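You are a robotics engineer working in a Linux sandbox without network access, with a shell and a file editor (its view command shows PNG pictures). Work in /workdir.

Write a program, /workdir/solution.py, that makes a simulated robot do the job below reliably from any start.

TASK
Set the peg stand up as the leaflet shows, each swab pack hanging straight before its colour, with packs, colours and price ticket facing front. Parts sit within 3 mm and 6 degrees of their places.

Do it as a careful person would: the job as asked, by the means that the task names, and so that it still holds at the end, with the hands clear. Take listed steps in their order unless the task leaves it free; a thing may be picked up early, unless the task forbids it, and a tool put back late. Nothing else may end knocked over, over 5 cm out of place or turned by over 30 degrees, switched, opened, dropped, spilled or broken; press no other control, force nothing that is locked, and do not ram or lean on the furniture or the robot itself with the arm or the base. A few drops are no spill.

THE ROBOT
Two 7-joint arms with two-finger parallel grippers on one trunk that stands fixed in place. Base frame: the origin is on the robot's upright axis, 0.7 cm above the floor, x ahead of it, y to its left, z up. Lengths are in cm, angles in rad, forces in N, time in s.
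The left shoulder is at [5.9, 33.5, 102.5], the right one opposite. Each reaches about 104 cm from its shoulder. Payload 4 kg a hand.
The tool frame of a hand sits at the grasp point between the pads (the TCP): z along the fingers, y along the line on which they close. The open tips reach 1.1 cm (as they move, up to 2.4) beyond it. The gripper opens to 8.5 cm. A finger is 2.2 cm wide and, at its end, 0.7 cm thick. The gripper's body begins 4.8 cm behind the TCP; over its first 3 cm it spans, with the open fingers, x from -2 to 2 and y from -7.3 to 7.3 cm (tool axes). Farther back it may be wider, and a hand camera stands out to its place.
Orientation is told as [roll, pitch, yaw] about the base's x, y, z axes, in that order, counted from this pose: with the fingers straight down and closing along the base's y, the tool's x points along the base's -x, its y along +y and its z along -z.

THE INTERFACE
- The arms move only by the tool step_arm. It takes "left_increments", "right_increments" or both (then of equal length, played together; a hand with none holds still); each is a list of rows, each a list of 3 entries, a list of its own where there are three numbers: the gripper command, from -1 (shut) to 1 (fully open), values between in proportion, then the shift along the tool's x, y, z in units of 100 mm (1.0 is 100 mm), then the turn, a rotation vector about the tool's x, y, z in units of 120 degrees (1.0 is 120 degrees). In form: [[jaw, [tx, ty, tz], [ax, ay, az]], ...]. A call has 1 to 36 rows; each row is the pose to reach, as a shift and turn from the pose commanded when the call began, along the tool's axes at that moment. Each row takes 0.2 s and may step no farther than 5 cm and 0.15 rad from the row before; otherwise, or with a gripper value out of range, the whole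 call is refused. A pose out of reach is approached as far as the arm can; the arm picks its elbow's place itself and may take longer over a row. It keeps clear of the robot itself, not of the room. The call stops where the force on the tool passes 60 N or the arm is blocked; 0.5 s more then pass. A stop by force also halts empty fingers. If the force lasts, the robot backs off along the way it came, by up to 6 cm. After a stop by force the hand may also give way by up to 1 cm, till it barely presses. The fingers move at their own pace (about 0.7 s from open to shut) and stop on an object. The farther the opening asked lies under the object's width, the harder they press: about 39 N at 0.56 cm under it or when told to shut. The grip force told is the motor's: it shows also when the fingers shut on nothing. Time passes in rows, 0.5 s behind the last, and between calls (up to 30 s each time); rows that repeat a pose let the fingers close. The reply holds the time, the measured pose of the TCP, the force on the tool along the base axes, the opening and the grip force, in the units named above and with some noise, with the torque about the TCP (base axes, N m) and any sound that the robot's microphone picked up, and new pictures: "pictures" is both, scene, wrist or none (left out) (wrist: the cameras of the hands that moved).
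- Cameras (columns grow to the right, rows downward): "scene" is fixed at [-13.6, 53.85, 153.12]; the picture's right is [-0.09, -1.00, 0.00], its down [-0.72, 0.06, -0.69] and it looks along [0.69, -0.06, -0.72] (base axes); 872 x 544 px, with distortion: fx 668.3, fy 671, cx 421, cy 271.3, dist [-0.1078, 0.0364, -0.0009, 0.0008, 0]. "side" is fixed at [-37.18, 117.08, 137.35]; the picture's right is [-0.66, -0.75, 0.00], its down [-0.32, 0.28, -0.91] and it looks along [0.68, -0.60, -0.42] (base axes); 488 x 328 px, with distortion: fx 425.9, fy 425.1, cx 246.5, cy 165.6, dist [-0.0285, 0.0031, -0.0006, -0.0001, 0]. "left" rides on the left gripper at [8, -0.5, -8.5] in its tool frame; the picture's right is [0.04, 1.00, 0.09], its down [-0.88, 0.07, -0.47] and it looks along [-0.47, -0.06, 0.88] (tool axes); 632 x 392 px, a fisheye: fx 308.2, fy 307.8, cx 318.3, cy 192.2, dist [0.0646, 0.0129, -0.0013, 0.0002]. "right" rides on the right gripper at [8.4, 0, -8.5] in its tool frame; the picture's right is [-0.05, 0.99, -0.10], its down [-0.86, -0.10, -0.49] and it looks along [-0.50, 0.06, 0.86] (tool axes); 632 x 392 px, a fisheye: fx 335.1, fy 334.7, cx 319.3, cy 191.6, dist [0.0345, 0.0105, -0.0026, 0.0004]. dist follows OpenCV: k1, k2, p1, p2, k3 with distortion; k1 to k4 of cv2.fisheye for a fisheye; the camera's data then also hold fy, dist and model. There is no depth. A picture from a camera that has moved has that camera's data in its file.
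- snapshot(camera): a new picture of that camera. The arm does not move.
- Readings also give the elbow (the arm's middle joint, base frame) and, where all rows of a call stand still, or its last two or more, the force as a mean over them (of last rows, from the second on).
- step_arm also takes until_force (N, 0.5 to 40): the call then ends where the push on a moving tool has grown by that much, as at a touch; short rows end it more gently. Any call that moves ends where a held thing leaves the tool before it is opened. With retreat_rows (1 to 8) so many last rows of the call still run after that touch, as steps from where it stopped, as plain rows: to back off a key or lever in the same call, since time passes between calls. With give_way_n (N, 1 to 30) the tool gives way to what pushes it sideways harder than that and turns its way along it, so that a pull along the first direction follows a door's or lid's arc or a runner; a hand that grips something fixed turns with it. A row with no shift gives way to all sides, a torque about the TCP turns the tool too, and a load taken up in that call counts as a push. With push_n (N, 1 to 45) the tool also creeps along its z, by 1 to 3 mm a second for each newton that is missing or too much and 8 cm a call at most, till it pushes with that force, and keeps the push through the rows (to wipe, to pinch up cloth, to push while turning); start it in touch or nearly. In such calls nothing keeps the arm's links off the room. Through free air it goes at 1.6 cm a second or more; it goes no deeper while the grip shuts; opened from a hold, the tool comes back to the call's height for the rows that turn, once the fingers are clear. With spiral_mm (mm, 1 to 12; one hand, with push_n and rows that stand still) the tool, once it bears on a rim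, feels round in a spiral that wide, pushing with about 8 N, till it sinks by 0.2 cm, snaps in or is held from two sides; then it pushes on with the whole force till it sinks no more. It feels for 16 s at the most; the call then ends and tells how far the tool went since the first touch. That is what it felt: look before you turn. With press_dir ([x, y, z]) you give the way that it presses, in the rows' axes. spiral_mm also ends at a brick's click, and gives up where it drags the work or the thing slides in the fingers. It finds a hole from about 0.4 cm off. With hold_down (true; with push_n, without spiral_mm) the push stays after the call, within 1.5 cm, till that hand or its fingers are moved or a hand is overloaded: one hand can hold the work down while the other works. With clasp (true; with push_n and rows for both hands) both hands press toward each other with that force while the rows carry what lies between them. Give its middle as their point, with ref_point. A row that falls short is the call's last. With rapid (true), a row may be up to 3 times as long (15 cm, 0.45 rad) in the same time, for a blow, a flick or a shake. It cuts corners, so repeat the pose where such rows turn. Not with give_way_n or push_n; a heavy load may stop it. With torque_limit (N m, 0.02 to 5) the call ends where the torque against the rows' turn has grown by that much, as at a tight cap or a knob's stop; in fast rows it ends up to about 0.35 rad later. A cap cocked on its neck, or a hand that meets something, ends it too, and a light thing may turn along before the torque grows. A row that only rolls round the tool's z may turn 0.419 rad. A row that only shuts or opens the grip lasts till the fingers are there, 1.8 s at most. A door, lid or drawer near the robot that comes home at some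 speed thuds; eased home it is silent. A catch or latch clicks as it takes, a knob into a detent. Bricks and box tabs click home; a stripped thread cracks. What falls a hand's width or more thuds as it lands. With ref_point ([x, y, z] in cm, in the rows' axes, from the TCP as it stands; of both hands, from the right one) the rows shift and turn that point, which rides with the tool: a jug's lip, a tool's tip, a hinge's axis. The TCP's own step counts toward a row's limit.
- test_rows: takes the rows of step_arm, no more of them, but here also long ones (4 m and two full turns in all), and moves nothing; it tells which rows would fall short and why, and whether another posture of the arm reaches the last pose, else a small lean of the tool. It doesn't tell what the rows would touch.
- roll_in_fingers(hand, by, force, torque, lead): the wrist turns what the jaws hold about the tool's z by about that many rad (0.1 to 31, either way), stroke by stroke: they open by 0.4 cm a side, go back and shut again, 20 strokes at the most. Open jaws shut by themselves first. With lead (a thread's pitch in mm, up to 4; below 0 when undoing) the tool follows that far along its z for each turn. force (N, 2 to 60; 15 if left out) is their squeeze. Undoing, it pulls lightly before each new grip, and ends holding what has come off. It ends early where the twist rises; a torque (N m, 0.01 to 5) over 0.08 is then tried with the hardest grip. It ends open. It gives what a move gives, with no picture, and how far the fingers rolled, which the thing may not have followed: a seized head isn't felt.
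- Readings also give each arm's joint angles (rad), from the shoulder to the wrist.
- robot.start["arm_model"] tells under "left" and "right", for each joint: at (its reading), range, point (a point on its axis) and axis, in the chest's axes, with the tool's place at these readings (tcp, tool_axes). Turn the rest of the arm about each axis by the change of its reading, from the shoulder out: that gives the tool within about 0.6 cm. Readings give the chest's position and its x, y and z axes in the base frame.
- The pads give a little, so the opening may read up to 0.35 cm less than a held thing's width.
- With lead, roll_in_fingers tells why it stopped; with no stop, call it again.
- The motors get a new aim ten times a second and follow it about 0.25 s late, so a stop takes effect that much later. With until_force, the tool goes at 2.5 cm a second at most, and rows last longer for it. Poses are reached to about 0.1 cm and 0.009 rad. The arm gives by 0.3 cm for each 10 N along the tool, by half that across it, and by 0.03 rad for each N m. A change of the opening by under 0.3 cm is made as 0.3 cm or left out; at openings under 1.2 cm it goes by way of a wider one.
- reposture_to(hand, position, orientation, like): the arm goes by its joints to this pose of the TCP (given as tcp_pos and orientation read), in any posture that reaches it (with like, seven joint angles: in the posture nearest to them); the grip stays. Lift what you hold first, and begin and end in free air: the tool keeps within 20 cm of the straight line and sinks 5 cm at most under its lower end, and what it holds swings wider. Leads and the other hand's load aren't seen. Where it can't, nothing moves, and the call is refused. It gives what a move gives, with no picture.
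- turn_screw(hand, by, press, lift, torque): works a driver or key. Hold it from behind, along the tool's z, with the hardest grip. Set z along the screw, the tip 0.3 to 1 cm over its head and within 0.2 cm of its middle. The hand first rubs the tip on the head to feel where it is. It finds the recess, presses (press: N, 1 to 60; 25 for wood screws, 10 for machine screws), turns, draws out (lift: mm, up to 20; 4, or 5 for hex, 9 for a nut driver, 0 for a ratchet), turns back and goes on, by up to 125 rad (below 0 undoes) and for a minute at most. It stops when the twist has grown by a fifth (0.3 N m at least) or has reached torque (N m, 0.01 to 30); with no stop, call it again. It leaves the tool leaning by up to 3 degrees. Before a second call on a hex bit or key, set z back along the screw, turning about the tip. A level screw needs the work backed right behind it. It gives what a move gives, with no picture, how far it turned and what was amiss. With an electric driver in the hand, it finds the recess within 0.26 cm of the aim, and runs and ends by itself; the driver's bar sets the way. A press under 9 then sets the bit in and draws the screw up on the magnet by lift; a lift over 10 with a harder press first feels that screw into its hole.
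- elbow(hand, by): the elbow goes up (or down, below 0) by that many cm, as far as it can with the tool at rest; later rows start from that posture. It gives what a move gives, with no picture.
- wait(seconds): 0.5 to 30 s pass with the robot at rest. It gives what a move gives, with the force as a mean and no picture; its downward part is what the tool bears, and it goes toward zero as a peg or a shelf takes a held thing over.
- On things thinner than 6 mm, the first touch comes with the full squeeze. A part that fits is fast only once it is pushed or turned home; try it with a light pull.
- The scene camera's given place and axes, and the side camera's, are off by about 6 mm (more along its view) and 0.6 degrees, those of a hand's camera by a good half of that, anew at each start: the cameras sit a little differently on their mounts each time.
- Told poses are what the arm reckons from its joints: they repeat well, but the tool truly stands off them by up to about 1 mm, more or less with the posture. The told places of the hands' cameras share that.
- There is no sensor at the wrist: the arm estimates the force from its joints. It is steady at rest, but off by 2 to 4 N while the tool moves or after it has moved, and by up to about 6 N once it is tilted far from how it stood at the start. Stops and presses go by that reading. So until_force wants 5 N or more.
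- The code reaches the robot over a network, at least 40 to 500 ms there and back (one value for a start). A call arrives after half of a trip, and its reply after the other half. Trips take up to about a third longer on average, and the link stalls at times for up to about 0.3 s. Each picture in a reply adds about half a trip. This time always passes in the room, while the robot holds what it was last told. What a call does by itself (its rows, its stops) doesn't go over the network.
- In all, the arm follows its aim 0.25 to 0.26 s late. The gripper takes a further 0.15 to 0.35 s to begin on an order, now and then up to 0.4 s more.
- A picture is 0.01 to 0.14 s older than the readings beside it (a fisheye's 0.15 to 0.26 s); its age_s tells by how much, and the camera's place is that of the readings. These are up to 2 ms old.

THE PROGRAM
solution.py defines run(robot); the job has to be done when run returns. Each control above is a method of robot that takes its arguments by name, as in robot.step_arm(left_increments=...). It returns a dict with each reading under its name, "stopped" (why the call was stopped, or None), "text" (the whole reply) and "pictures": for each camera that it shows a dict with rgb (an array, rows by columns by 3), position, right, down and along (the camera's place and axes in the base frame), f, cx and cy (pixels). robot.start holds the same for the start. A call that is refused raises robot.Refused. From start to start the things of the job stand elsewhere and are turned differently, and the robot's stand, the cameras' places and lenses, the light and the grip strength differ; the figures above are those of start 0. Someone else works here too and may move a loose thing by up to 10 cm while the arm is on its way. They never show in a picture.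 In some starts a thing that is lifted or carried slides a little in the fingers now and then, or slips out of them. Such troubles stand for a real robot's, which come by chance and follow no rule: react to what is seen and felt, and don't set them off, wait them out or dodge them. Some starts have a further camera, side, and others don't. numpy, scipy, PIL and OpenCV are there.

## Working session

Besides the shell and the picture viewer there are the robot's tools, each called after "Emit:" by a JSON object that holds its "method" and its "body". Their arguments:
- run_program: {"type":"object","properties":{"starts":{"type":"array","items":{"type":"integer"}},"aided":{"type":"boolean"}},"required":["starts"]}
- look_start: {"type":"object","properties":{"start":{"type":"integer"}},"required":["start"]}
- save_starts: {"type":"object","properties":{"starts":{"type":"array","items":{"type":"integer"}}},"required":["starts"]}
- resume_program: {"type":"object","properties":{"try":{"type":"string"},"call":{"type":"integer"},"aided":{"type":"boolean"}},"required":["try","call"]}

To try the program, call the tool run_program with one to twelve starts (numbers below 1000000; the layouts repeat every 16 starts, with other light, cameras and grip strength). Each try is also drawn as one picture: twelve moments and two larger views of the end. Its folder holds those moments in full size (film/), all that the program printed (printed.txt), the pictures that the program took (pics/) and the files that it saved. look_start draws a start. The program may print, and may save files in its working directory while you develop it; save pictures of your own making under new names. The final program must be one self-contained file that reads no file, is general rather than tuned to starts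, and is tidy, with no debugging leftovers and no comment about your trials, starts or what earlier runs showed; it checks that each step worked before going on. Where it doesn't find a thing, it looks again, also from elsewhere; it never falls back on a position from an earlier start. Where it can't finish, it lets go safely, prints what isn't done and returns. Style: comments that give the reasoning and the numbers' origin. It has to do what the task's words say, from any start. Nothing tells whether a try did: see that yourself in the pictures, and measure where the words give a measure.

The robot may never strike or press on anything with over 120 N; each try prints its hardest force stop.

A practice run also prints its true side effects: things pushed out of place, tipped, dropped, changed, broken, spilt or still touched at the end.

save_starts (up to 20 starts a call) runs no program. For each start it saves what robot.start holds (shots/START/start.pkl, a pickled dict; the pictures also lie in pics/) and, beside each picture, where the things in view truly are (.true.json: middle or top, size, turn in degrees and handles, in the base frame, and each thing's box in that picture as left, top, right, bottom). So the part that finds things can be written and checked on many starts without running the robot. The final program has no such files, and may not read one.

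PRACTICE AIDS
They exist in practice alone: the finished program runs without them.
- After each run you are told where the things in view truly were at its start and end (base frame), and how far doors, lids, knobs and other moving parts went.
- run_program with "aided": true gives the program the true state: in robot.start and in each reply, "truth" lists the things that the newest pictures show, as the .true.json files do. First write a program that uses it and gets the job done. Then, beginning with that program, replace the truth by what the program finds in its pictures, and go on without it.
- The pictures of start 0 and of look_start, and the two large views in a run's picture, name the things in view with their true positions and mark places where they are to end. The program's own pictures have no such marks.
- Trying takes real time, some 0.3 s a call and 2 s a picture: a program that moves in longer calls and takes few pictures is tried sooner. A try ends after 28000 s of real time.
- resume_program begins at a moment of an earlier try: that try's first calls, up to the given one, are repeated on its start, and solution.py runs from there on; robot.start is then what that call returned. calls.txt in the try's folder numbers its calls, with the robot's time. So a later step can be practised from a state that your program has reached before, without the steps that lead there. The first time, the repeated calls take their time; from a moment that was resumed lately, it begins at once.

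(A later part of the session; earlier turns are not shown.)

```bash
cd /workdir; for s in 1 2 8; do for c in scene left right side; do echo $s $c; cat shots/$s/pics/000_$c.true.json | cut -c1-2500; echo; done; done
```

```text
1 scene
{"time_s": 0.0, "things": [{"name": "back panel", "centre": [39.8, 78.0, 82.1], "size": [18.5, 0.8, 18.5], "yaw": 133.0, "tilt": 0, "foot_top_z": [72.9, 91.4], "box": [167, 260, 293, 429]}, {"name": "peg hook", "centre": [37.6, 53.8, 74.7], "size": [1.9, 6.7, 3.7], "yaw": -165.0, "tilt": 0, "foot_top_z": [72.9, 76.6], "box": [386, 344, 428, 374]}, {"name": "blue swab pack", "centre": [58.3, 34.7, 78.3], "size": [5.5, 1.6, 10.9], "yaw": -48.0, "tilt": 0, "foot_top_z": [72.9, 83.8], "box": [473, 220, 495, 278]}, {"name": "peg hook", "centre": [24.1, 74.8, 74.7], "size": [1.9, 6.7, 3.7], "yaw": 154.0, "tilt": 0, "foot_top_z": [72.9, 76.6], "box": [250, 447, 300, 478]}, {"name": "green swab pack", "centre": [71.2, 31.2, 78.3], "size": [5.5, 1.6, 10.9], "yaw": -48.0, "tilt": 0, "foot_top_z": [72.9, 83.8], "box": [471, 184, 492, 237]}, {"name": "peg hook", "centre": [31.6, 57.4, 74.7], "size": [1.9, 6.7, 3.7], "yaw": -35.0, "tilt": 0, "foot_top_z": [72.9, 76.6], "box": [367, 377, 412, 406]}, {"name": "orange swab pack", "centre": [69.2, 44.4, 78.3], "size": [5.5, 1.6, 10.9], "yaw": -48.0, "tilt": 0, "foot_top_z": [72.9, 83.8], "box": [408, 197, 430, 252]}, {"name": "price ticket", "centre": [37.2, 73.2, 74.8], "size": [11.7, 0.3, 3.9], "yaw": 132.0, "tilt": 0, "foot_top_z": [72.9, 76.8], "box": [247, 354, 308, 416]}]}

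1 left
{"time_s": 0.0, "things": [{"name": "back panel", "centre": [39.8, 78.0, 82.1], "size": [18.5, 0.8, 18.5], "yaw": 133.0, "tilt": 0, "foot_top_z": [72.9, 91.4], "box": [257, 205, 397, 372]}, {"name": "peg hook", "centre": [37.6, 53.8, 74.7], "size": [1.9, 6.7, 3.7], "yaw": -165.0, "tilt": 0, "foot_top_z": [72.9, 76.6], "box": [142, 224, 187, 250]}, {"name": "blue swab pack", "centre": [58.3, 34.7, 78.3], "size": [5.5, 1.6, 10.9], "yaw": -48.0, "tilt": 0, "foot_top_z": [72.9, 83.8], "box": [86, 299, 129, 356]}, {"name": "peg hook", "centre": [24.1, 74.8, 74.7], "size": [1.9, 6.7, 3.7], "yaw": 154.0, "tilt": 0, "foot_top_z": [72.9, 76.6], "box": [267, 126, 321, 157]}, {"name": "green swab pack", "centre": [71.2, 31.2, 78.3], "size": [5.5, 1.6, 10.9], "yaw": -48.0, "tilt": 0, "foot_top_z": [72.9, 83.8]}, {"name": "peg hook", "centre": [31.6, 57.4, 74.7], "size": [1.9, 6.7, 3.7], "yaw": -35.0, "tilt": 0, "foot_top_z": [72.9, 76.6], "box": [161, 184, 205, 222]}, {"name": "orange swab pack", "centre": [69.2, 44.4, 78.3], "size": [5.5, 1.6, 10.9], "yaw": -48.0, "tilt": 0, "foot_top_z": [72.9, 83.8]}, {"name": "price ticket", "centre": [37.2, 73.2, 74.8], "size": [11.7, 0.3, 3.9], "yaw": 132.0, "tilt": 0, "foot_top_z": [72.9, 76.8], "box": [258, 208, 319, 265]}]}

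1 right
{"time_s": 0.0, "things": [{"name": "back panel", "centre": [39.8, 78.0, 82.1], "size": [18.5, 0.8, 18.5], "yaw": 133.0, "tilt": 0, "foot_top_z": [72.9, 91.4], "box": [670, 155, 725, 252]}, {"name": "peg hook", "centre": [37.6, 53.8, 74.7], "size": [1.9, 6.7, 3.7], "yaw": -165.0, "tilt": 0, "foot_top_z": [72.9, 76.6], "box": [615, 153, 654, 179]}, {"name": "blue swab pack", "centre": [58.3, 34.7, 78.3], "size": [5.5, 1.6, 10.9], "yaw": -48.0, "tilt": 0, "foot_top_z": [72.9, 83.8], "box": [475, 274, 558, 360]}, {"name": "peg hook", "centre": [24.1, 74.8, 74.7], "size": [1.9, 6.7, 3.7], "yaw": 154.0, "tilt": 0, "foot_top_z": [72.9, 76.6], "box": [712, 77, 718, 91]}, {"name": "green swab pack", "centre": [71.2, 31.2, 78.3], "size": [5.5, 1.6, 10.9], "yaw": -48.0, "tilt": 0, "foot_top_z": [72.9, 83.8]}, {"name": "peg hook", "centre": [31.6, 57.4, 74.7], "size": [1.9, 6.7, 3.7], "yaw": -35.0, "tilt": 0, "foot_top_z": [72.9, 76.6], "box": [653, 107, 686, 149]}, {"name": "orange swab pack", "centre": [69.2, 44.4, 78.3], "size": [5.5, 1.6, 10.9], "yaw": -48.0, "tilt": 0, "foot_top_z": [72.9, 83.8], "box": [515, 326, 558, 365]}, {"name": "price ticket", "centre": [37.2, 73.2, 74.8], "size": [11.7, 0.3, 3.9], "yaw": 132.0, "tilt": 0, "foot_top_z": [72.9, 76.8], "box": [678, 140, 725, 194]}]}

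1 side
{"time_s": 0.0, "things": [{"name": "back panel", "centre": [39.8, 78.0, 82.1], "size": [18.5, 0.8, 18.5], "yaw": 133.0, "tilt": 0, "foot_top_z": [72.9, 91.4], "box": [147, 143, 190, 231]}, {"name": "peg hook", "centre": [37.6, 53.8, 74.7], "size": [1.9, 6.7, 3.7], "yaw": -165.0, "tilt": 0, "foot_top_z": [72.9, 76.6], "box": [252, 194, 271, 209]}, {"name": "blue swab pack", "centre": [58.3, 34.7, 78.3], "size": [5.5, 1.6, 10.9], "yaw": -48.0, "tilt": 0, "foot_top_z": [72.9, 83.8], "box": [279, 151, 288, 182]}, {"name": "peg hook", "centre": [24.1, 74.8, 74.7], "size": [1.9, 6.7, 3.7], "yaw": 154.0, "tilt": 0, "foot_top_z": [72.9, 76.6], "box": [188, 222, 217, 240]}, {"name": "green swab pack", "centre": [71.2, 31.2, 78.3], "size": [5.5, 1.6, 10.9], "yaw": -48.0, "tilt": 0, "foot_top_z": [72.9, 83.8], "box": [271, 144, 279, 173]}, {"name": "peg hook", "centre": [31.6, 57.4, 74.7], "size": [1.9, 6.7, 3.7], "yaw": -35.0, "tilt": 0, "foot_top_z": [72.9, 76.6], "box": [243, 203, 269, 218]}, {"name": "orange swab pack", "centre": [69.2, 44.4, 78.3], "size": [5.5, 1.6, 10.9], "yaw": -48.0, "tilt": 0, "foot_top_z": [72.9, 83.8], "box": [239, 148, 249, 178]}, {"name": "price ticket", "centre": [37.2, 73.2, 74.8], "size": [11.7, 0.3, 3.9], "yaw": 132.0, "tilt": 0, "foot_top_z": [72.9, 76.8], "box": [179, 199, 203, 223]}]}

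2 scene
{"time_s": 0.0, "things": [{"name": "back panel", "centre": [38.3, 74.0, 81.3], "size": [18.4, 0.8, 18.4], "yaw": 136.0, "tilt": 0, "foot_top_z": [72.1, 90.5], "box": [196, 285, 287, 413]}, {"name": "peg hook", "centre": [28.3, 52.4, 73.9], "size": [1.9, 6.6, 3.7], "yaw": 47.0, "tilt": 0, "foot_top_z": [72.1, 75.8], "box": [358, 393, 385, 423]}, {"name": "blue swab pack", "centre": [56.7, 32.0, 77.5], "size": [5.4, 1.5, 10.8], "yaw": -44.0, "tilt": 0, "foot_top_z": [72.1, 82.9], "box": [439, 251, 458, 301]}, {"name": "peg hook", "centre": [26.8, 62.3, 74.7], "size": [1.9, 6.6, 3.7], "yaw": -44.0, "tilt": 0, "foot_top_z": [72.9, 76.5], "box": [300, 397, 334, 425]}, {"name": "green swab pack", "centre": [69.8, 29.4, 77.5], "size": [5.4, 1.5, 10.8], "yaw": -44.0, "tilt": 0, "foot_top_z": [72.1, 82.9], "box": [438, 217, 455, 262]}, {"name": "peg hook", "centre": [31.4, 46.3, 72.2], "size": [1.9, 6.6, 3.7], "yaw": -15.0, "tilt": 90, "foot_top_z": [71.2, 73.2], "box": [388, 375, 423, 401]}, {"name": "orange swab pack", "centre": [66.9, 42.4, 77.5], "size": [5.4, 1.5, 10.8], "yaw": -44.0, "tilt": 0, "foot_top_z": [72.1, 82.9], "box": [382, 230, 401, 278]}, {"name": "price ticket", "centre": [33.2, 68.8, 74.0], "size": [11.6, 0.3, 3.9], "yaw": 136.0, "tilt": 0, "foot_top_z": [72.1, 76.0], "box": [256, 369, 302, 420]}, {"name": "stand foot", "centre": [49.2, 50.6, 73.3], "size": [21.3, 11.6, 2.5], "yaw": -44.0, "tilt": 0, "foot_top_z": [72.1, 74.6], "box": [312, 287, 421, 374]}, {"name": "peg stand board", "centre": [49.2, 50.6, 72.9], "size": [71.6, 27.1, 3.4], "yaw": -44.0, "tilt": 0, "foot_top_z": [71.2, 74.6], "box": [192, 232, 482, 488]}]}

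2 left
{"time_s": 0.0, "things": [{"name": "back panel", "centre": [38.3, 74.0, 81.3], "size": [18.4, 0.8, 18.4], "yaw": 136.0, "tilt": 0, "foot_top_z": [72.1, 90.5], "box": [411, -3, 607, 166]}, {"name": "peg hook", "centre": [28.3, 52.4, 73.9], "size": [1.9, 6.6, 3.7], "yaw": 47.0, "tilt": 0, "foot_top_z": [72.1, 75.8], "box": [295, -23, 337, 22]}, {"name": "blue swab pack", "centre": [56.7, 32.0, 77.5], "size": [5.4, 1.5, 10.8], "yaw": -44.0, "tilt": 0, "foot_top_z": [72.1, 82.9], "box": [162, 197, 204, 256]}, {"name": "peg hook", "centre": [26.8, 62.3, 74.7], "size": [1.9, 6.6, 3.7], "yaw": -44.0, "tilt": 0, "foot_top_z": [72.9, 76.5], "box": [369, -27, 418, 17]}, {"name": "green swab pack", "centre": [69.8, 29.4, 77.5], "size": [5.4, 1.5, 10.8], "yaw": -44.0, "tilt": 0, "foot_top_z": [72.1, 82.9], "box": [190, 262, 204, 283]}, {"name": "peg hook", "centre": [31.4, 46.3, 72.2], "size": [1.9, 6.6, 3.7], "yaw": -15.0, "tilt": 90, "foot_top_z": [71.2, 73.2], "box": [238, 17, 291, 55]}, {"name": "orange swab pack", "centre": [66.9, 42.4, 77.5], "size": [5.4, 1.5, 10.8], "yaw": -44.0, "tilt": 0, "foot_top_z": [72.1, 82.9], "box": [244, 249, 276, 311]}, {"name": "price ticket", "centre": [33.2, 68.8, 74.0], "size": [11.6, 0.3, 3.9], "yaw": 136.0, "tilt": 0, "foot_top_z": [72.1, 76.0], "box": [399, 4, 478, 76]}, {"name": "stand foot", "centre": [49.2, 50.6, 73.3], "size": [21.3, 11.6, 2.5], "yaw": -44.0, "tilt": 0, "foot_top_z": [72.1, 74.6], "box": [227, 72, 389, 230]}, {"name": "peg stand board", "centre": [49.2, 50.6, 72.9], "size": [71.6, 27.1, 3.4], "yaw": -44.0, "tilt": 0, "foot_top_z": [71.2, 74.6], "box": [131, -74, 518, 313]}]}

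2 right
{"time_s": 0.0, "things": [{"name": "back panel", "centre": [38.3, 74.0, 81.3], "size": [18.4, 0.8, 18.4], "yaw": 136.0, "tilt": 0, "foot_top_z": [72.1, 90.5], "box": [645, 120, 689, 199]}, {"name": "peg hook", "centre": [28.3, 52.4, 73.9], "size": [1.9, 6.6, 3.7], "yaw": 47.0, "tilt": 0, "foot_top_z": [72.1, 75.8], "box": [602, 56, 648, 109]}, {"name": "blue swab pack", "centre": [56.7, 32.0, 77.5], "size": [5.4, 1.5, 10.8], "yaw": -44.0, "tilt": 0, "foot_top_z": [72.1, 82.9], "box": [489, 231, 551, 295]}, {"name": "peg hook", "centre": [26.8, 62.3, 74.7], "size": [1.9, 6.6, 3.7], "yaw": -44.0, "tilt": 0, "foot_top_z": [72.9, 76.5], "box": [645, 66, 674, 107]}, {"name": "green swab pack", "centre": [69.8, 29.4, 77.5], "size": [5.4, 1.5, 10.8], "yaw": -44.0, "tilt": 0, "foot_top_z": [72.1, 82.9], "box": [470, 292, 516, 348]}, {"name": "peg hook", "centre": [31.4, 46.3, 72.2], "size": [1.9, 6.6, 3.7], "yaw": -15.0, "tilt": 90, "foot_top_z": [71.2, 73.2], "box": [569, 81, 609, 123]}, {"name": "orange swab pack", "centre": [66.9, 42.4, 77.5], "size": [5.4, 1.5, 10.8], "yaw": -44.0, "tilt": 0, "foot_top_z": [72.1, 82.9], "box": [520, 271, 578, 335]}, {"name": "price ticket", "centre": [33.2, 68.8, 74.0], "size": [11.6, 0.3, 3.9], "yaw": 136.0, "tilt": 0, "foot_top_z": [72.1, 76.0], "box": [642, 89, 686, 151]}, {"name": "stand foot", "centre": [49.2, 50.6, 73.3], "size": [21.3, 11.6, 2.5], "yaw": -44.0, "tilt": 0, "foot_top_z": [72.1, 74.6], "box": [536, 124, 636, 263]}, {"name": "peg stand board", "centre": [49.2, 50.6, 72.9], "size": [71.6, 27.1, 3.4], "yaw": -44.0, "tilt": 0, "foot_top_z": [71.2, 74.6], "box": [387, -69, 683, 347]}]}

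2 side
{"time_s": 0.0, "things": [{"name": "back panel", "centre": [38.3, 74.0, 81.3], "size": [18.4, 0.8, 18.4], "yaw": 136.0, "tilt": 0, "foot_top_z": [72.1, 90.5], "box": [57, 165, 140, 258]}, {"name": "peg hook", "centre": [28.3, 52.4, 73.9], "size": [1.9, 6.6, 3.7], "yaw": 47.0, "tilt": 0, "foot_top_z": [72.1, 75.8], "box": [188, 251, 216, 273]}, {"name": "blue swab pack", "centre": [56.7, 32.0, 77.5], "size": [5.4, 1.5, 10.8], "yaw": -44.0, "tilt": 0, "foot_top_z": [72.1, 82.9], "box": [272, 181, 287, 220]}, {"name": "peg hook", "centre": [26.8, 62.3, 74.7], "size": [1.9, 6.6, 3.7], "yaw": -44.0, "tilt": 0, "foot_top_z": [72.9, 76.5], "box": [136, 246, 164, 268]}, {"name": "green swab pack", "centre": [69.8, 29.4, 77.5], "size": [5.4, 1.5, 10.8], "yaw": -44.0, "tilt": 0, "foot_top_z": [72.1, 82.9], "box": [274, 173, 287, 205]}, {"name": "peg hook", "centre": [31.4, 46.3, 72.2], "size": [1.9, 6.6, 3.7], "yaw": -15.0, "tilt": 90, "foot_top_z": [71.2, 73.2], "box": [218, 249, 251, 265]}, {"name": "orange swab pack", "centre": [66.9, 42.4, 77.5], "size": [5.4, 1.5, 10.8], "yaw": -44.0, "tilt": 0, "foot_top_z": [72.1, 82.9], "box": [230, 176, 245, 211]}, {"name": "price ticket", "centre": [33.2, 68.8, 74.0], "size": [11.6, 0.3, 3.9], "yaw": 136.0, "tilt": 0, "foot_top_z": [72.1, 76.0], "box": [98, 236, 147, 264]}, {"name": "stand foot", "centre": [49.2, 50.6, 73.3], "size": [21.3, 11.6, 2.5], "yaw": -44.0, "tilt": 0, "foot_top_z": [72.1, 74.6], "box": [163, 212, 256, 248]}, {"name": "peg stand board", "centre": [49.2, 50.6, 72.9], "size": [71.6, 27.1, 3.4], "yaw": -44.0, "tilt": 0, "foot_top_z": [71.2, 74.6], "box": [43, 200, 304, 309]}]}

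8 scene
{"time_s": 0.0, "things": [{"name": "back panel", "centre": [34.4, 68.0, 80.7], "size": [17.7, 0.7, 17.7], "yaw": 142.0, "tilt": 0, "foot_top_z": [71.9, 89.6], "box": [183, 273, 296, 462]}, {"name": "peg hook", "centre": [21.4, 56.1, 73.7], "size": [1.9, 6.4, 3.5], "yaw": 14.0, "tilt": 0, "foot_top_z": [71.9, 75.4], "box": [330, 450, 383, 483]}, {"name": "blue swab pack", "centre": [56.3, 29.9, 77.1], "size": [5.2, 1.5, 10.4], "yaw": -41.0, "tilt": 0, "foot_top_z": [71.9, 82.3], "box": [463, 218, 481, 280]}, {"name": "peg hook", "centre": [37.8, 35.7, 72.8], "size": [1.9, 6.4, 3.5], "yaw": -114.0, "tilt": 0, "foot_top_z": [71.0, 74.6], "box": [468, 325, 481, 366]}, {"name": "green swab pack", "centre": [68.9, 28.0, 77.1], "size": [5.2, 1.5, 10.4], "yaw": -42.0, "tilt": 0, "foot_top_z": [71.9, 82.3], "box": [452, 183, 469, 240]}, {"name": "peg hook", "centre": [33.0, 47.5, 73.7], "size": [1.9, 6.4, 3.5], "yaw": 18.0, "tilt": 0, "foot_top_z": [71.9, 75.4], "box": [381, 373, 424, 403]}, {"name": "orange swab pack", "centre": [65.5, 40.4, 77.1], "size": [5.2, 1.5, 10.4], "yaw": -41.0, "tilt": 0, "foot_top_z": [71.9, 82.3], "box": [389, 201, 410, 260]}, {"name": "price ticket", "centre": [32.2, 65.4, 73.7], "size": [11.2, 0.3, 3.7], "yaw": 139.0, "tilt": 0, "foot_top_z": [71.9, 75.6], "box": [247, 374, 302, 450]}, {"name": "stand foot", "centre": [48.1, 47.3, 73.1], "size": [20.5, 11.2, 2.4], "yaw": -41.0, "tilt": 0, "foot_top_z": [71.9, 74.3], "box": [317, 270, 443, 374]}, {"name": "peg stand board", "centre": [48.1, 47.3, 72.7], "size": [68.9, 26.1, 3.3], "yaw": -41.0, "tilt": 0, "foot_top_z": [71.0, 74.3], "box": [166, 209, 533, 533]}, {"name": "peg stand leaflet", "centre": [80.8, 54.2, 84.3], "size": [42.0, 19.3, 26.5], "yaw": -40.0, "tilt": 0, "foot_top_z": [71.0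, 97.6], "box": [192, 65, 407, 303]}]}

8 left
{"time_s": 0.0, "things": [{"name": "back panel", "centre": [34.4, 68.0, 80.7], "size": [17.7, 0.7, 17.7], "yaw": 142.0, "tilt": 0, "foot_top_z": [71.9, 89.6], "box": [354, -36, 534, 131]}, {"name": "peg hook", "centre": [21.4, 56.1, 73.7], "size": [1.9, 6.4, 3.5], "yaw": 14.0, "tilt": 0, "foot_top_z": [71.9, 75.4], "box": [297, -56, 347, -32]}, {"name": "blue swab pack", "centre": [56.3, 29.9, 77.1], "size": [5.2, 1.5, 10.4], "yaw": -41.0, "tilt": 0, "foot_top_z": [71.9, 82.3], "box": [117, 187, 161, 239]}, {"name": "peg hook", "centre": [37.8, 35.7, 72.8], "size": [1.9, 6.4, 3.5], "yaw": -114.0, "tilt": 0, "foot_top_z": [71.0, 74.6], "box": [155, 58, 184, 104]}, {"name": "green swab pack", "centre": [68.9, 28.0, 77.1], "size": [5.2, 1.5, 10.4], "yaw": -42.0, "tilt": 0, "foot_top_z": [71.9, 82.3], "box": [124, 252, 168, 310]}, {"name": "peg hook", "centre": [33.0, 47.5, 73.7], "size": [1.9, 6.4, 3.5], "yaw": 18.0, "tilt": 0, "foot_top_z": [71.9, 75.4], "box": [229, 24, 279, 51]}, {"name": "orange swab pack", "centre": [65.5, 40.4, 77.1], "size": [5.2, 1.5, 10.4], "yaw": -41.0, "tilt": 0, "foot_top_z": [71.9, 82.3], "box": [198, 241, 229, 289]}, {"name": "price ticket", "centre": [32.2, 65.4, 73.7], "size": [11.2, 0.3, 3.7], "yaw": 139.0, "tilt": 0, "foot_top_z": [71.9, 75.6], "box": [354, 7, 425, 73]}, {"name": "stand foot", "centre": [48.1, 47.3, 73.1], "size": [20.5, 11.2, 2.4], "yaw": -41.0, "tilt": 0, "foot_top_z": [71.9, 74.3], "box": [180, 66, 329, 223]}, {"name": "peg stand board", "centre": [48.1, 47.3, 72.7], "size": [68.9, 26.1, 3.3], "yaw": -41.0, "tilt": 0, "foot_top_z": [71.0, 74.3], "box": [103, -72, 485, 316]}, {"name": "peg stand leaflet", "centre": [80.8, 54.2, 84.3], "size": [42.0, 19.3, 26.5], "yaw": -40.0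, "tilt": 0, "foot_top_z": [71.0, 97.6], "box": [197, 213, 445, 423]}]}

8 right
{"time_s": 0.0, "things": [{"name": "back panel", "centre": [34.4, 68.0, 80.7], "size": [17.7, 0.7, 17.7], "yaw": 142.0, "tilt": 0, "foot_top_z": [71.9, 89.6], "box": [681, 109, 729, 186]}, {"name": "peg hook", "centre": [21.4, 56.1, 73.7], "size": [1.9, 6.4, 3.5], "yaw": 14.0, "tilt": 0, "foot_top_z": [71.9, 75.4], "box": [671, 23, 717, 66]}, {"name": "blue swab pack", "centre": [56.3, 29.9, 77.1], "size": [5.2, 1.5, 10.4], "yaw": -41.0, "tilt": 0, "foot_top_z": [71.9, 82.3], "box": [514, 245, 583, 316]}, {"name": "peg hook", "centre": [37.8, 35.7, 72.8], "size": [1.9, 6.4, 3.5], "yaw": -114.0, "tilt": 0, "foot_top_z": [71.0, 74.6], "box": [564, 118, 599, 168]}, {"name": "green swab pack", "centre": [68.9, 28.0, 77.1], "size": [5.2, 1.5, 10.4], "yaw": -42.0, "tilt": 0, "foot_top_z": [71.9, 82.3], "box": [505, 308, 548, 362]}, {"name": "peg hook", "centre": [33.0, 47.5, 73.7], "size": [1.9, 6.4, 3.5], "yaw": 18.0, "tilt": 0, "foot_top_z": [71.9, 75.4], "box": [631, 98, 675, 128]}, {"name": "orange swab pack", "centre": [65.5, 40.4, 77.1], "size": [5.2, 1.5, 10.4], "yaw": -41.0, "tilt": 0, "foot_top_z": [71.9, 82.3], "box": [549, 284, 617, 356]}, {"name": "price ticket", "centre": [32.2, 65.4, 73.7], "size": [11.2, 0.3, 3.7], "yaw": 139.0, "tilt": 0, "foot_top_z": [71.9, 75.6], "box": [688, 89, 727, 149]}, {"name": "stand foot", "centre": [48.1, 47.3, 73.1], "size": [20.5, 11.2, 2.4], "yaw": -41.0, "tilt": 0, "foot_top_z": [71.9, 74.3], "box": [566, 130, 677, 277]}, {"name": "peg stand board", "centre": [48.1, 47.3, 72.7], "size": [68.9, 26.1, 3.3], "yaw": -41.0, "tilt": 0, "foot_top_z": [71.0, 74.3], "box": [411, -82, 721, 361]}, {"name": "peg stand leaflet", "centre": [80.8, 54.2, 84.3], "size":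 [42.0, 19.3, 26.5], "yaw": -40.0, "tilt": 0, "foot_top_z": [71.0, 97.6], "box": [492, 241, 728, 537]}]}

8 side
{"time_s": 0.0, "things": [{"name": "back panel", "centre": [34.4, 68.0, 80.7], "size": [17.7, 0.7, 17.7], "yaw": 142.0, "tilt": 0, "foot_top_z": [71.9, 89.6], "box": [158, 169, 182, 235]}, {"name": "peg hook", "centre": [21.4, 56.1, 73.7], "size": [1.9, 6.4, 3.5], "yaw": 14.0, "tilt": 0, "foot_top_z": [71.9, 75.4], "box": [207, 224, 224, 236]}, {"name": "blue swab pack", "centre": [56.3, 29.9, 77.1], "size": [5.2, 1.5, 10.4], "yaw": -41.0, "tilt": 0, "foot_top_z": [71.9, 82.3], "box": [240, 158, 246, 181]}, {"name": "peg hook", "centre": [37.8, 35.7, 72.8], "size": [1.9, 6.4, 3.5], "yaw": -114.0, "tilt": 0, "foot_top_z": [71.0, 74.6], "box": [247, 192, 252, 205]}, {"name": "green swab pack", "centre": [68.9, 28.0, 77.1], "size": [5.2, 1.5, 10.4], "yaw": -42.0, "tilt": 0, "foot_top_z": [71.9, 82.3], "box": [232, 148, 238, 170]}, {"name": "peg hook", "centre": [33.0, 47.5, 73.7], "size": [1.9, 6.4, 3.5], "yaw": 18.0, "tilt": 0, "foot_top_z": [71.9, 75.4], "box": [218, 205, 233, 216]}, {"name": "orange swab pack", "centre": [65.5, 40.4, 77.1], "size": [5.2, 1.5, 10.4], "yaw": -41.0, "tilt": 0, "foot_top_z": [71.9, 82.3], "box": [209, 153, 217, 177]}, {"name": "price ticket", "centre": [32.2, 65.4, 73.7], "size": [11.2, 0.3, 3.7], "yaw": 139.0, "tilt": 0, "foot_top_z": [71.9, 75.6], "box": [174, 207, 188, 231]}, {"name": "stand foot", "centre": [48.1, 47.3, 73.1], "size": [20.5, 11.2, 2.4], "yaw": -41.0, "tilt": 0, "foot_top_z": [71.9, 74.3], "box": [190, 179, 233, 208]}, {"name": "peg stand board", "centre": [48.1, 47.3, 72.7], "size": [68.9, 26.1, 3.3], "yaw": -41.0, "tilt": 0, "foot_top_z": [71.0, 74.3], "box": [143, 164, 264, 248]}, {"name": "peg stand leaflet",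 "centre": [80.8, 54.2, 84.3], "size": [42.0, 19.3, 26.5], "yaw": -40.0, "tilt": 0, "foot_top_z": [71.0, 97.6], "box": [134, 106, 209, 192]}]}
```

```bash
cd /workdir; cat > tmp/truth.py <<'E'
import json,glob,numpy as np,pickle,sys
for s in map(int,sys.argv[1:]):
    T={}
    for f in glob.glob(f'shots/{s}/pics/*.true.json'):
        for t in json.load(open(f))['things']:
            T[(t['name'],tuple(t['centre']))]=t
    d=pickle.load(open(f'shots/{s}/start.pkl','rb'))
    b=[t for t in T.values() if t['name'] in('stand foot','peg stand board')]
    sc=[t for t in T.values() if t['name']=='back panel'][0]['size'][0]/19
    if not b:
        g=[t for t in T.values() if t['name'].startswith('green')][0]
        a=np.radians(g['yaw']);R=np.array([[np.cos(a),-np.sin(a)],[np.sin(a),np.cos(a)]])
        b=dict(yaw=g['yaw'],centre=list(np.array(g['centre'][:2])-R@[30.5,-.5]*sc),foot_top_z=g['foot_top_z'])
    else: b=sorted(b,key=lambda t:t['name'])[-1]
    a=np.radians(b['yaw']);R=np.array([[np.cos(a),-np.sin(a)],[np.sin(a),np.cos(a)]])
    print('start',s,np.round(b['centre'],1),b['yaw'],'sc %.3f'%sc,b['foot_top_z'],d['left_tcp_pos'],d['right_tcp_pos'],'side' in d['pictures'])
    for k in sorted(T):
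        t=T[k]
        if t is b: continue
        p=R.T@(np.array(t['centre'][:2])-b['centre'][:2])
        print('   %-12s'%t['name'][:16],np.round(p/sc,1),(t['yaw']-b['yaw']+180)%360-180,t['tilt'],np.round(np.array(t['foot_top_z'])-b['foot_top_z'][0],1))
E
python3 tmp/truth.py $(seq 0 15) | grep -v "stand board"
```

```text
start 0 [52.8 43.7 73.5] -49.0 sc 0.995 [72.2, 74.7] [33.53, 47.01, 100.47] [37.36, 4.22, 100.81] True
   back panel   [-25.    9.4] -180.0 0 [ 0.  18.8]
   blue swab pack [19.  -8.1] 0.0 0 [ 0.  11.1]
   green swab pack [30.5 -0.5] 0.0 0 [ 0.  11.1]
   orange swab pack [18.9  6.9] 0.0 0 [ 0.  11.1]
   peg hook     [-33.2  -0.8] 179.0 0 [0.  3.7]
   peg hook     [-13.2 -15.7] 20.0 0 [0.  3.7]
   peg hook     [ 12.1 -12.5] 112.0 0 [0.  3.7]
   price ticket [-24.9   2. ] -180.0 0 [0.  3.9]
start 1 [51.7 53.6] -48.0 sc 0.974 [72.9, 83.8] [20.77, 78.2, 104.76] [37.15, 5.91, 98.64] True
   back panel   [-26.8   7.7] -179.0 0 [ 0.  18.5]
   blue swab pack [19.  -7.9] 0.0 0 [ 0.  10.9]
   green swab pack [30.5 -0.5] 0.0 0 [ 0.  10.9]
   orange swab pack [19.1  7. ] 0.0 0 [ 0.  10.9]
   peg hook     [-35.1  -6.5] -158.0 0 [0.  3.7]
   peg hook     [-16.7 -12.7] 13.0 0 [0.  3.7]
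   peg hook     [ -9.8 -10.6] -117.0 0 [0.  3.7]
   price ticket [-24.9   2.4] -180.0 0 [0.  3.9]
start 2 [49.2 50.6 73.3] -44.0 sc 0.968 [72.1, 74.6] [44.53, 50.75, 108.13] [37.63, 0.36, 106.94] True
   back panel   [-24.9   9.6] -180.0 0 [ 0.  18.4]
   blue swab pack [18.9 -8.4] 0.0 0 [ 0.  10.8]
   green swab pack [30.5 -1. ] 0.0 0 [ 0.  10.8]
   orange swab pack [19.   6.6] 0.0 0 [ 0.  10.8]
   peg hook     [-25.   -7.4] 0.0 0 [0.8 4.4]
   peg hook     [-16.8 -13.7] 91.0 0 [0.  3.7]
   peg hook     [-10.1 -16. ] 29.0 90 [-0.9  1.1]
   price ticket [-24.9   2. ] -180.0 0 [0.  3.9]
start 3 [54.4 46.7 73.1] -51.0 sc 0.932 [71.9, 74.3] [44.62, 56.47, 107.64] [37.62, 1.29, 97.09] True
   back panel   [-25.1   9.4] -180.0 0 [ 0.  17.7]
   blue swab pack [19.1 -8.1] 0.0 0 [ 0.  10.5]
   green swab pack [30.6 -0.4] 0.0 0 [ 0.  10.5]
   orange swab pack [19.  7.] 0.0 0 [ 0.  10.5]
   peg hook     [-43.  -8.] -113.0 0 [-0.9  2.7]
   peg hook     [  3.  -15.9] 28.0 0 [0.  3.5]
   peg hook     [ 4.1 10.7] 70.0 0 [0.  3.5]
   price ticket [-25.2   1.9] -180.0 0 [0.  3.7]
start 4 [51.3 51.1 74.8] -49.0 sc 1.000 [73.5, 76.1] [46.33, 59.24, 106.06] [37.6, 1.24, 100.2] True
   back panel   [-25.    9.4] -180.0 0 [ 0. 19.]
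   blue swab pack [19.1 -8.2] 1.0 0 [ 0.  11.2]
   green swab pack [30.5 -0.7] 0.0 0 [ 0.  11.2]
   orange swab pack [19.   6.8] 0.0 0 [ 0.  11.2]
   peg hook     [-24.2 -13.2] 50.0 0 [0.  3.8]
   peg hook     [-37.3  -1.6] -152.0 0 [0.  3.8]
   peg hook     [-14.3  -7.3] -17.0 0 [0.  3.8]
   price ticket [-24.9   1.9] -180.0 0 [0. 4.]
start 5 [55.9 48.2 74.7] -51.0 sc 0.932 [73.4, 75.9] [41.25, 54.31, 107.64] [37.58, 1.32, 100.57] True
   back panel   [-25.1   9.4] -180.0 0 [ 0.  17.8]
   blue swab pack [19.  -8.1] 0.0 0 [ 0.  10.5]
   green swab pack [30.6 -0.4] 0.0 0 [ 0.  10.5]
   orange swab pack [19.  7.] 0.0 0 [ 0.  10.5]
   peg hook     [-19.8 -18.3] -22.0 90 [-0.8  1.1]
   peg hook     [-36.5  -2.9] 75.0 4 [-0.8  3.1]
   peg hook     [-1.4 11.5] -97.0 0 [0.  3.6]
   price ticket [-25.1   1.9] -180.0 0 [0.  3.8]
start 6 [56.9 48.7 74.2] -51.0 sc 0.953 [72.9, 75.4] [35.21, 51.58, 105.39] [37.52, 2.71, 102.38] True
   back panel   [-25.1   9.4] -180.0 0 [ 0.  18.2]
   blue swab pack [19.1 -8.1] 0.0 0 [ 0.  10.7]
   green swab pack [30.6 -0.6] 0.0 0 [ 0.  10.7]
   orange swab pack [19.   6.9] 0.0 0 [ 0.  10.7]
   peg hook     [-36.7 -11.2] -61.0 0 [0.  3.7]
   peg hook     [-41.4   3.6] -19.0 90 [-0.8  1.1]
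   peg hook     [ -7.5 -17.6] -16.0 90 [-0.8  1.1]
   price ticket [-25.1   1.9] -180.0 0 [0.  3.9]
start 7 [47.7 48.5 73.5] -44.0 sc 0.958 [72.3, 74.8] [45.53, 52.75, 104.66] [36.95, 6.97, 105.97] True
   back panel   [-25.1   9.3] -180.0 0 [ 0.  18.2]
   blue swab pack [19.1 -8. ] 0.0 0 [ 0.  10.7]
   green swab pack [30.5 -0.5] 0.0 0 [ 0.  10.7]
   orange swab pack [18.9  7. ] 0.0 0 [ 0.  10.7]
   peg hook     [-31.8 -14.3] -135.0 2 [-0.9  3. ]
   peg hook     [-39.6   4.2] -67.0 90 [-0.9  1. ]
   peg hook     [-11.6 -11. ] -9.0 0 [0.  3.6]
   peg stand leafle [18.1 31.9] 1.0 0 [-0.9 25.7]
   price ticket [-25.1   1.8] -180.0 0 [0.  3.8]
start 8 [48.1 47.3 73.1] -41.0 sc 0.932 [71.9, 74.3] [46.49, 56.7, 107.63] [37.63, 0.07, 105.69] True
   back panel   [-25.7   7.1] -177.0 0 [ 0.  17.7]
   blue swab pack [18.9 -8.3] 0.0 0 [ 0.  10.4]
   green swab pack [30.4 -1. ] -1.0 0 [ 0.  10.4]
   orange swab pack [19.   6.7] 0.0 0 [ 0.  10.4]
   peg hook     [-27.8 -11.7] 55.0 0 [0.  3.5]
   peg hook     [-12.4 -10.5] 59.0 0 [0.  3.5]
   peg hook     [ -0.2 -16.7] -73.0 0 [-0.9  2.7]
   peg stand leafle [21.6 28.6] 1.0 0 [-0.9 25.7]
   price ticket [-25.6   3.5] -180.0 0 [0.  3.7]
start 9 [46.3 53.5 74.9] -40.0 sc 0.953 [73.7, 76.2] [36.63, 52.84, 106.29] [37.12, 6.09, 106.89] True
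   back panel   [-24.9   9.6] -180.0 0 [ 0.  18.1]
   blue swab pack [19.  -8.2] 0.0 0 [ 0.  10.7]
   green swab pack [30.6 -0.8] 0.0 0 [ 0.  10.7]
   orange swab pack [19.   6.8] 0.0 0 [ 0.  10.7]
   peg hook     [-34.9  -9.7] -89.0 0 [0.  3.6]
   peg hook     [ -5.2 -13. ] 77.0 0 [0.  3.6]
   peg hook     [  6.5 -14. ] -78.0 0 [0.  3.6]
   price ticket [-25.1   2.1] -180.0 0 [0.  3.8]
start 10 [43.1 53.4 74.9] -39.0 sc 0.942 [73.7, 76.1] [16.71, 66.24, 106.86] [37.4, 4.17, 101.99] True
   back panel   [-25.1   9.4] -180.0 0 [ 0.  17.9]
   blue swab pack [19.1 -8. ] 0.0 0 [ 0.  10.6]
   green swab pack [30.6 -0.5] 0.0 0 [ 0.  10.6]
   orange swab pack [19.   6.9] 1.0 0 [ 0.  10.6]
   peg hook     [-40.1  -8.8] -11.0 0 [-0.9  2.7]
   peg hook     [-26.8 -13.6] 55.0 0 [0.  3.6]
   peg hook     [ 10.6 -12.4] -99.0 0 [0.  3.6]
   price ticket [-25.1   2. ] -180.0 0 [0.  3.8]
start 11 [44.9 51.7 75.1] -46.0 sc 0.984 [73.8, 76.4] [16.87, 66.22, 106.05] [37.52, 2.73, 102.36] True
   back panel   [-26.1   7. ] 176.0 0 [ 0.  18.8]
   blue swab pack [19.  -8.3] 0.0 0 [ 0.  11.1]
   green swab pack [30.6 -1. ] 0.0 0 [ 0.  11.1]
   orange swab pack [19.1  6.7] 0.0 0 [ 0.  11.1]
   peg hook     [-30.7  -1.5] -92.0 0 [0.  3.8]
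   peg hook     [-16.9 -12.4] 48.0 0 [0.  3.8]
   peg hook     [ -4.2 -12.4] -45.0 0 [0.  3.8]
   price ticket [-25.    2.2] -180.0 0 [0. 4.]
start 12 [53.4 43.6 74.2] -50.0 sc 0.947 [73.0, 75.5] [41.57, 56.38, 108.84] [37.24, 5.47, 108.68] True
   back panel   [-25.1   9.5] -180.0 0 [ 0. 18.]
   blue swab pack [18.9 -8.2] 0.0 0 [ 0.  10.6]
   green swab pack [30.5 -0.6] 1.0 0 [ 0.  10.6]
   orange swab pack [19.   6.8] 0.0 0 [ 0.  10.6]
   peg hook     [-31.6 -11.8] -54.0 0 [0.  3.6]
   peg hook     [-20.   -9.2] 141.0 0 [0.  3.6]
   peg hook     [ -2.4 -19.2] -99.0 90 [-0.9  1. ]
   price ticket [-25.1   1.9] -180.0 0 [0.  3.8]
start 13 [42.4 54.7 74.4] -44.0 sc 0.937 [73.2, 75.6] [43.03, 45.62, 105.83] [37.15, 5.98, 106.56] True
   back panel   [-24.9   9.6] -180.0 0 [ 0.  17.8]
   blue swab pack [19.  -8.3] 0.0 0 [ 0.  10.5]
   green swab pack [30.6 -0.9] 0.0 0 [ 0.  10.5]
   orange swab pack [19.1  6.7] 0.0 0 [ 0.  10.5]
   peg hook     [-38.2  -7.5] -125.0 0 [0.  3.6]
   peg hook     [-26.3  -6.4] -103.0 0 [0.  3.6]
   peg hook     [-7.1 12.6] -113.0 0 [0.  3.6]
   price ticket [-24.9   2.2] -180.0 0 [0.  3.8]
start 14 [45.  50.8 73.9] -42.0 sc 0.958 [72.7, 75.2] [41.83, 50.62, 98.83] [37.27, 5.16, 101.15] True
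   back panel   [-23.9   7.4] -179.0 0 [ 0.  18.2]
   blue swab pack [19.  -8.2] 0.0 0 [ 0.  10.7]
   green swab pack [30.5 -0.6] 0.0 0 [ 0.  10.7]
   orange swab pack [19.   6.8] 0.0 0 [ 0.  10.7]
   peg hook     [-34.6 -17.3] -21.0 90 [-0.9  1.1]
   peg hook     [-23.4  -8.5] -145.0 0 [0.  3.6]
   peg hook     [ -6.6 -17. ] 6.0 90 [-0.9  1.1]
   price ticket [-25.    2.1] -180.0 0 [0.  3.8]
start 15 [43.1 53.8 74.4] -39.0 sc 0.953 [73.2, 75.7] [45.45, 59.89, 102.72] [36.91, 7.12, 96.14] True
   back panel   [-24.9   9.4] -180.0 0 [ 0.  18.1]
   blue swab pack [19.  -8.1] 0.0 0 [ 0.  10.6]
   green swab pack [30.5 -0.7] 0.0 0 [ 0.  10.6]
   orange swab pack [18.9  6.8] 0.0 0 [ 0.  10.6]
   peg hook     [-22.4 -13.9] 82.0 0 [0.  3.6]
   peg hook     [ -1.6 -13.9] 85.0 0 [0.  3.6]
   peg hook     [ -3.2 -10. ] -91.0 0 [0.  3.6]
   peg stand leafle [17.9 33.3] -13.0 0 [-0.9 25.7]
   price ticket [-24.9   2. ] -180.0 0 [0.  3.8]
```

Emit:
{"method": "look_start", "body": {"start": 15}}

```text
time_s: 0.0
left_tcp_pos: [45.45, 59.89, 102.72]
left_orientation: [-0.002, 0.002, -0.001]
left_contact_force: [0.0, 0.0, 0.0]
left_wrist_torque: [0.0, 0.0, 0.0]
left_width: 8.52
left_gripper_force: 0.1
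left_joint angles: [-0.281, 0.442, 0.503, 1.395, -0.213, 1.361, -2.351]
left_elbow: [23.39, 38.6, 140.39]
right_tcp_pos: [36.91, 7.12, 96.14]
right_orientation: [0.0, 0.0, 0.0]
right_contact_force: [0.0, 0.0, 0.0]
right_wrist_torque: [0.0, 0.0, 0.0]
right_width: 8.52
right_gripper_force: 0.0
right_joint angles: [0.888, 0.536, -0.038, 1.412, 0.021, 1.192, 2.213]
right_elbow: [20.01, -16.7, 138.69]
chest position: [-0.02, 0.01, 102.49]
chest axes: [[1.0, -0.0003, 0.0], [0.0003, 1.0, 0.0], [0.0, 0.0, 1.0]]
pictures: runs/002_start15/pics/000_scene.png, runs/002_start15/pics/000_right.png, runs/002_start15/pics/000_left.png, runs/002_start15/pics/000_side.png
```

```bash
cd /workdir; python3 -c "
import pickle,cv2,numpy as np
i=pickle.load(open(f'shots/15/start.pkl','rb'))['pictures']['scene']['rgb']
cv2.imwrite('tmp/a.png',cv2.resize(i[70:540,260:760,::-1],None,fx=2.6,fy=2.6,interpolation=cv2.INTER_CUBIC))
for s in range(16):
    d=pickle.load(open(f'shots/{s}/start.pkl','rb'))
    p=d['pictures']['left']
    print(s,np.round(p['position']-d['left_tcp_pos'],1),p['along'],p['f'],p['dist'],p['rgb'].shape,'|',d['pictures']['scene']['position'],d['pictures']['scene']['f'])
"
```

```text
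0 [-8.  -0.5  8.5] [ 0.4739 -0.0578 -0.8786] 308.2 [ 0.0646  0.0129 -0.0013  0.0002] (392, 632, 3) | [-13.6   53.85 153.12] 668.3
1 [-7.9  0.4  8. ] [ 0.4551 -0.0438 -0.8893] 312.1 [ 0.0482 -0.0012  0.0014  0.0002] (392, 632, 3) | [-30.41  65.78 144.31] 626.5
2 [-8.1  0.3  8.4] [ 0.3908  0.0191 -0.9203] 316.3 [ 0.0299  0.0038 -0.0032 -0.0002] (392, 632, 3) | [-58.32  59.89 169.63] 707.0
3 [-8.2 -0.4  8.1] [ 0.4869 -0.0159 -0.8733] 315.8 [ 0.0507 -0.0041 -0.0036 -0.0003] (392, 632, 3) | [-26.2   66.6  154.41] 646.8
4 [-7.8  0.1  8.4] [ 0.4204  0.0266 -0.9069] 337.1 [ 0.0475  0.0018  0.0036 -0.0002] (392, 632, 3) | [-32.05  58.43 151.51] 704.9
5 [-8.3 -0.2  8.4] [ 0.4445 -0.0418 -0.8948] 330.8 [ 0.029   0.0142 -0.0022 -0.0005] (392, 632, 3) | [-20.4   68.52 152.7 ] 693.3
6 [-8.3 -0.2  8.2] [ 0.4576  0.0101 -0.8891] 307.8 [ 0.0407  0.0168 -0.0023  0.0001] (392, 632, 3) | [-29.8   68.37 145.6 ] 685.6
7 [-7.7 -0.2  8.5] [ 0.4051 -0.0682 -0.9118] 331.8 [ 0.021   0.0171 -0.0019  0.0009] (392, 632, 3) | [-67.74  72.33 157.27] 700.0
8 [-8.   0.6  8.6] [ 0.3847  0.0588 -0.9212] 309.3 [ 0.0372  0.0158 -0.0017 -0.0002] (392, 632, 3) | [-33.61  59.62 140.63] 662.4
9 [-8.2  0.6  8.3] [ 0.3536  0.0301 -0.9349] 306.9 [ 0.0612 -0.     -0.0023  0.    ] (392, 632, 3) | [-46.97 116.72 158.58] 714.0
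10 [-8.  -0.4  8.5] [ 0.3836 -0.0084 -0.9235] 321.0 [0.0407 0.0125 0.0013 0.0006] (392, 632, 3) | [-36.38  44.6  153.54] 620.5
11 [-8.  -0.2  8.1] [ 0.4794  0.0324 -0.877 ] 314.0 [ 0.0207  0.0145 -0.0049 -0.0001] (392, 632, 3) | [-20.73  73.69 155.52] 685.6
12 [-8.5  0.6  8.3] [ 0.3524 -0.022  -0.9356] 324.3 [ 0.0534  0.0038  0.     -0.0005] (392, 632, 3) | [-43.41  68.29 172.38] 686.2
13 [-8.   0.6  8.5] [ 0.4543 -0.028  -0.8904] 332.0 [ 0.0348  0.0093 -0.0016  0.0003] (392, 632, 3) | [-19.7   64.54 167.49] 591.6
14 [-8.   0.4  8.1] [ 0.4523 -0.0058 -0.8919] 309.1 [ 0.0513  0.0204 -0.0029 -0.0005] (392, 632, 3) | [-49.55  59.51 185.29] 693.0
15 [-8.1  0.3  8.2] [ 0.4691  0.0346 -0.8825] 319.0 [ 0.0097 -0.0057  0.0004  0.0011] (392, 632, 3) | [ 36.68  -6.28 160.27] 700.0
```

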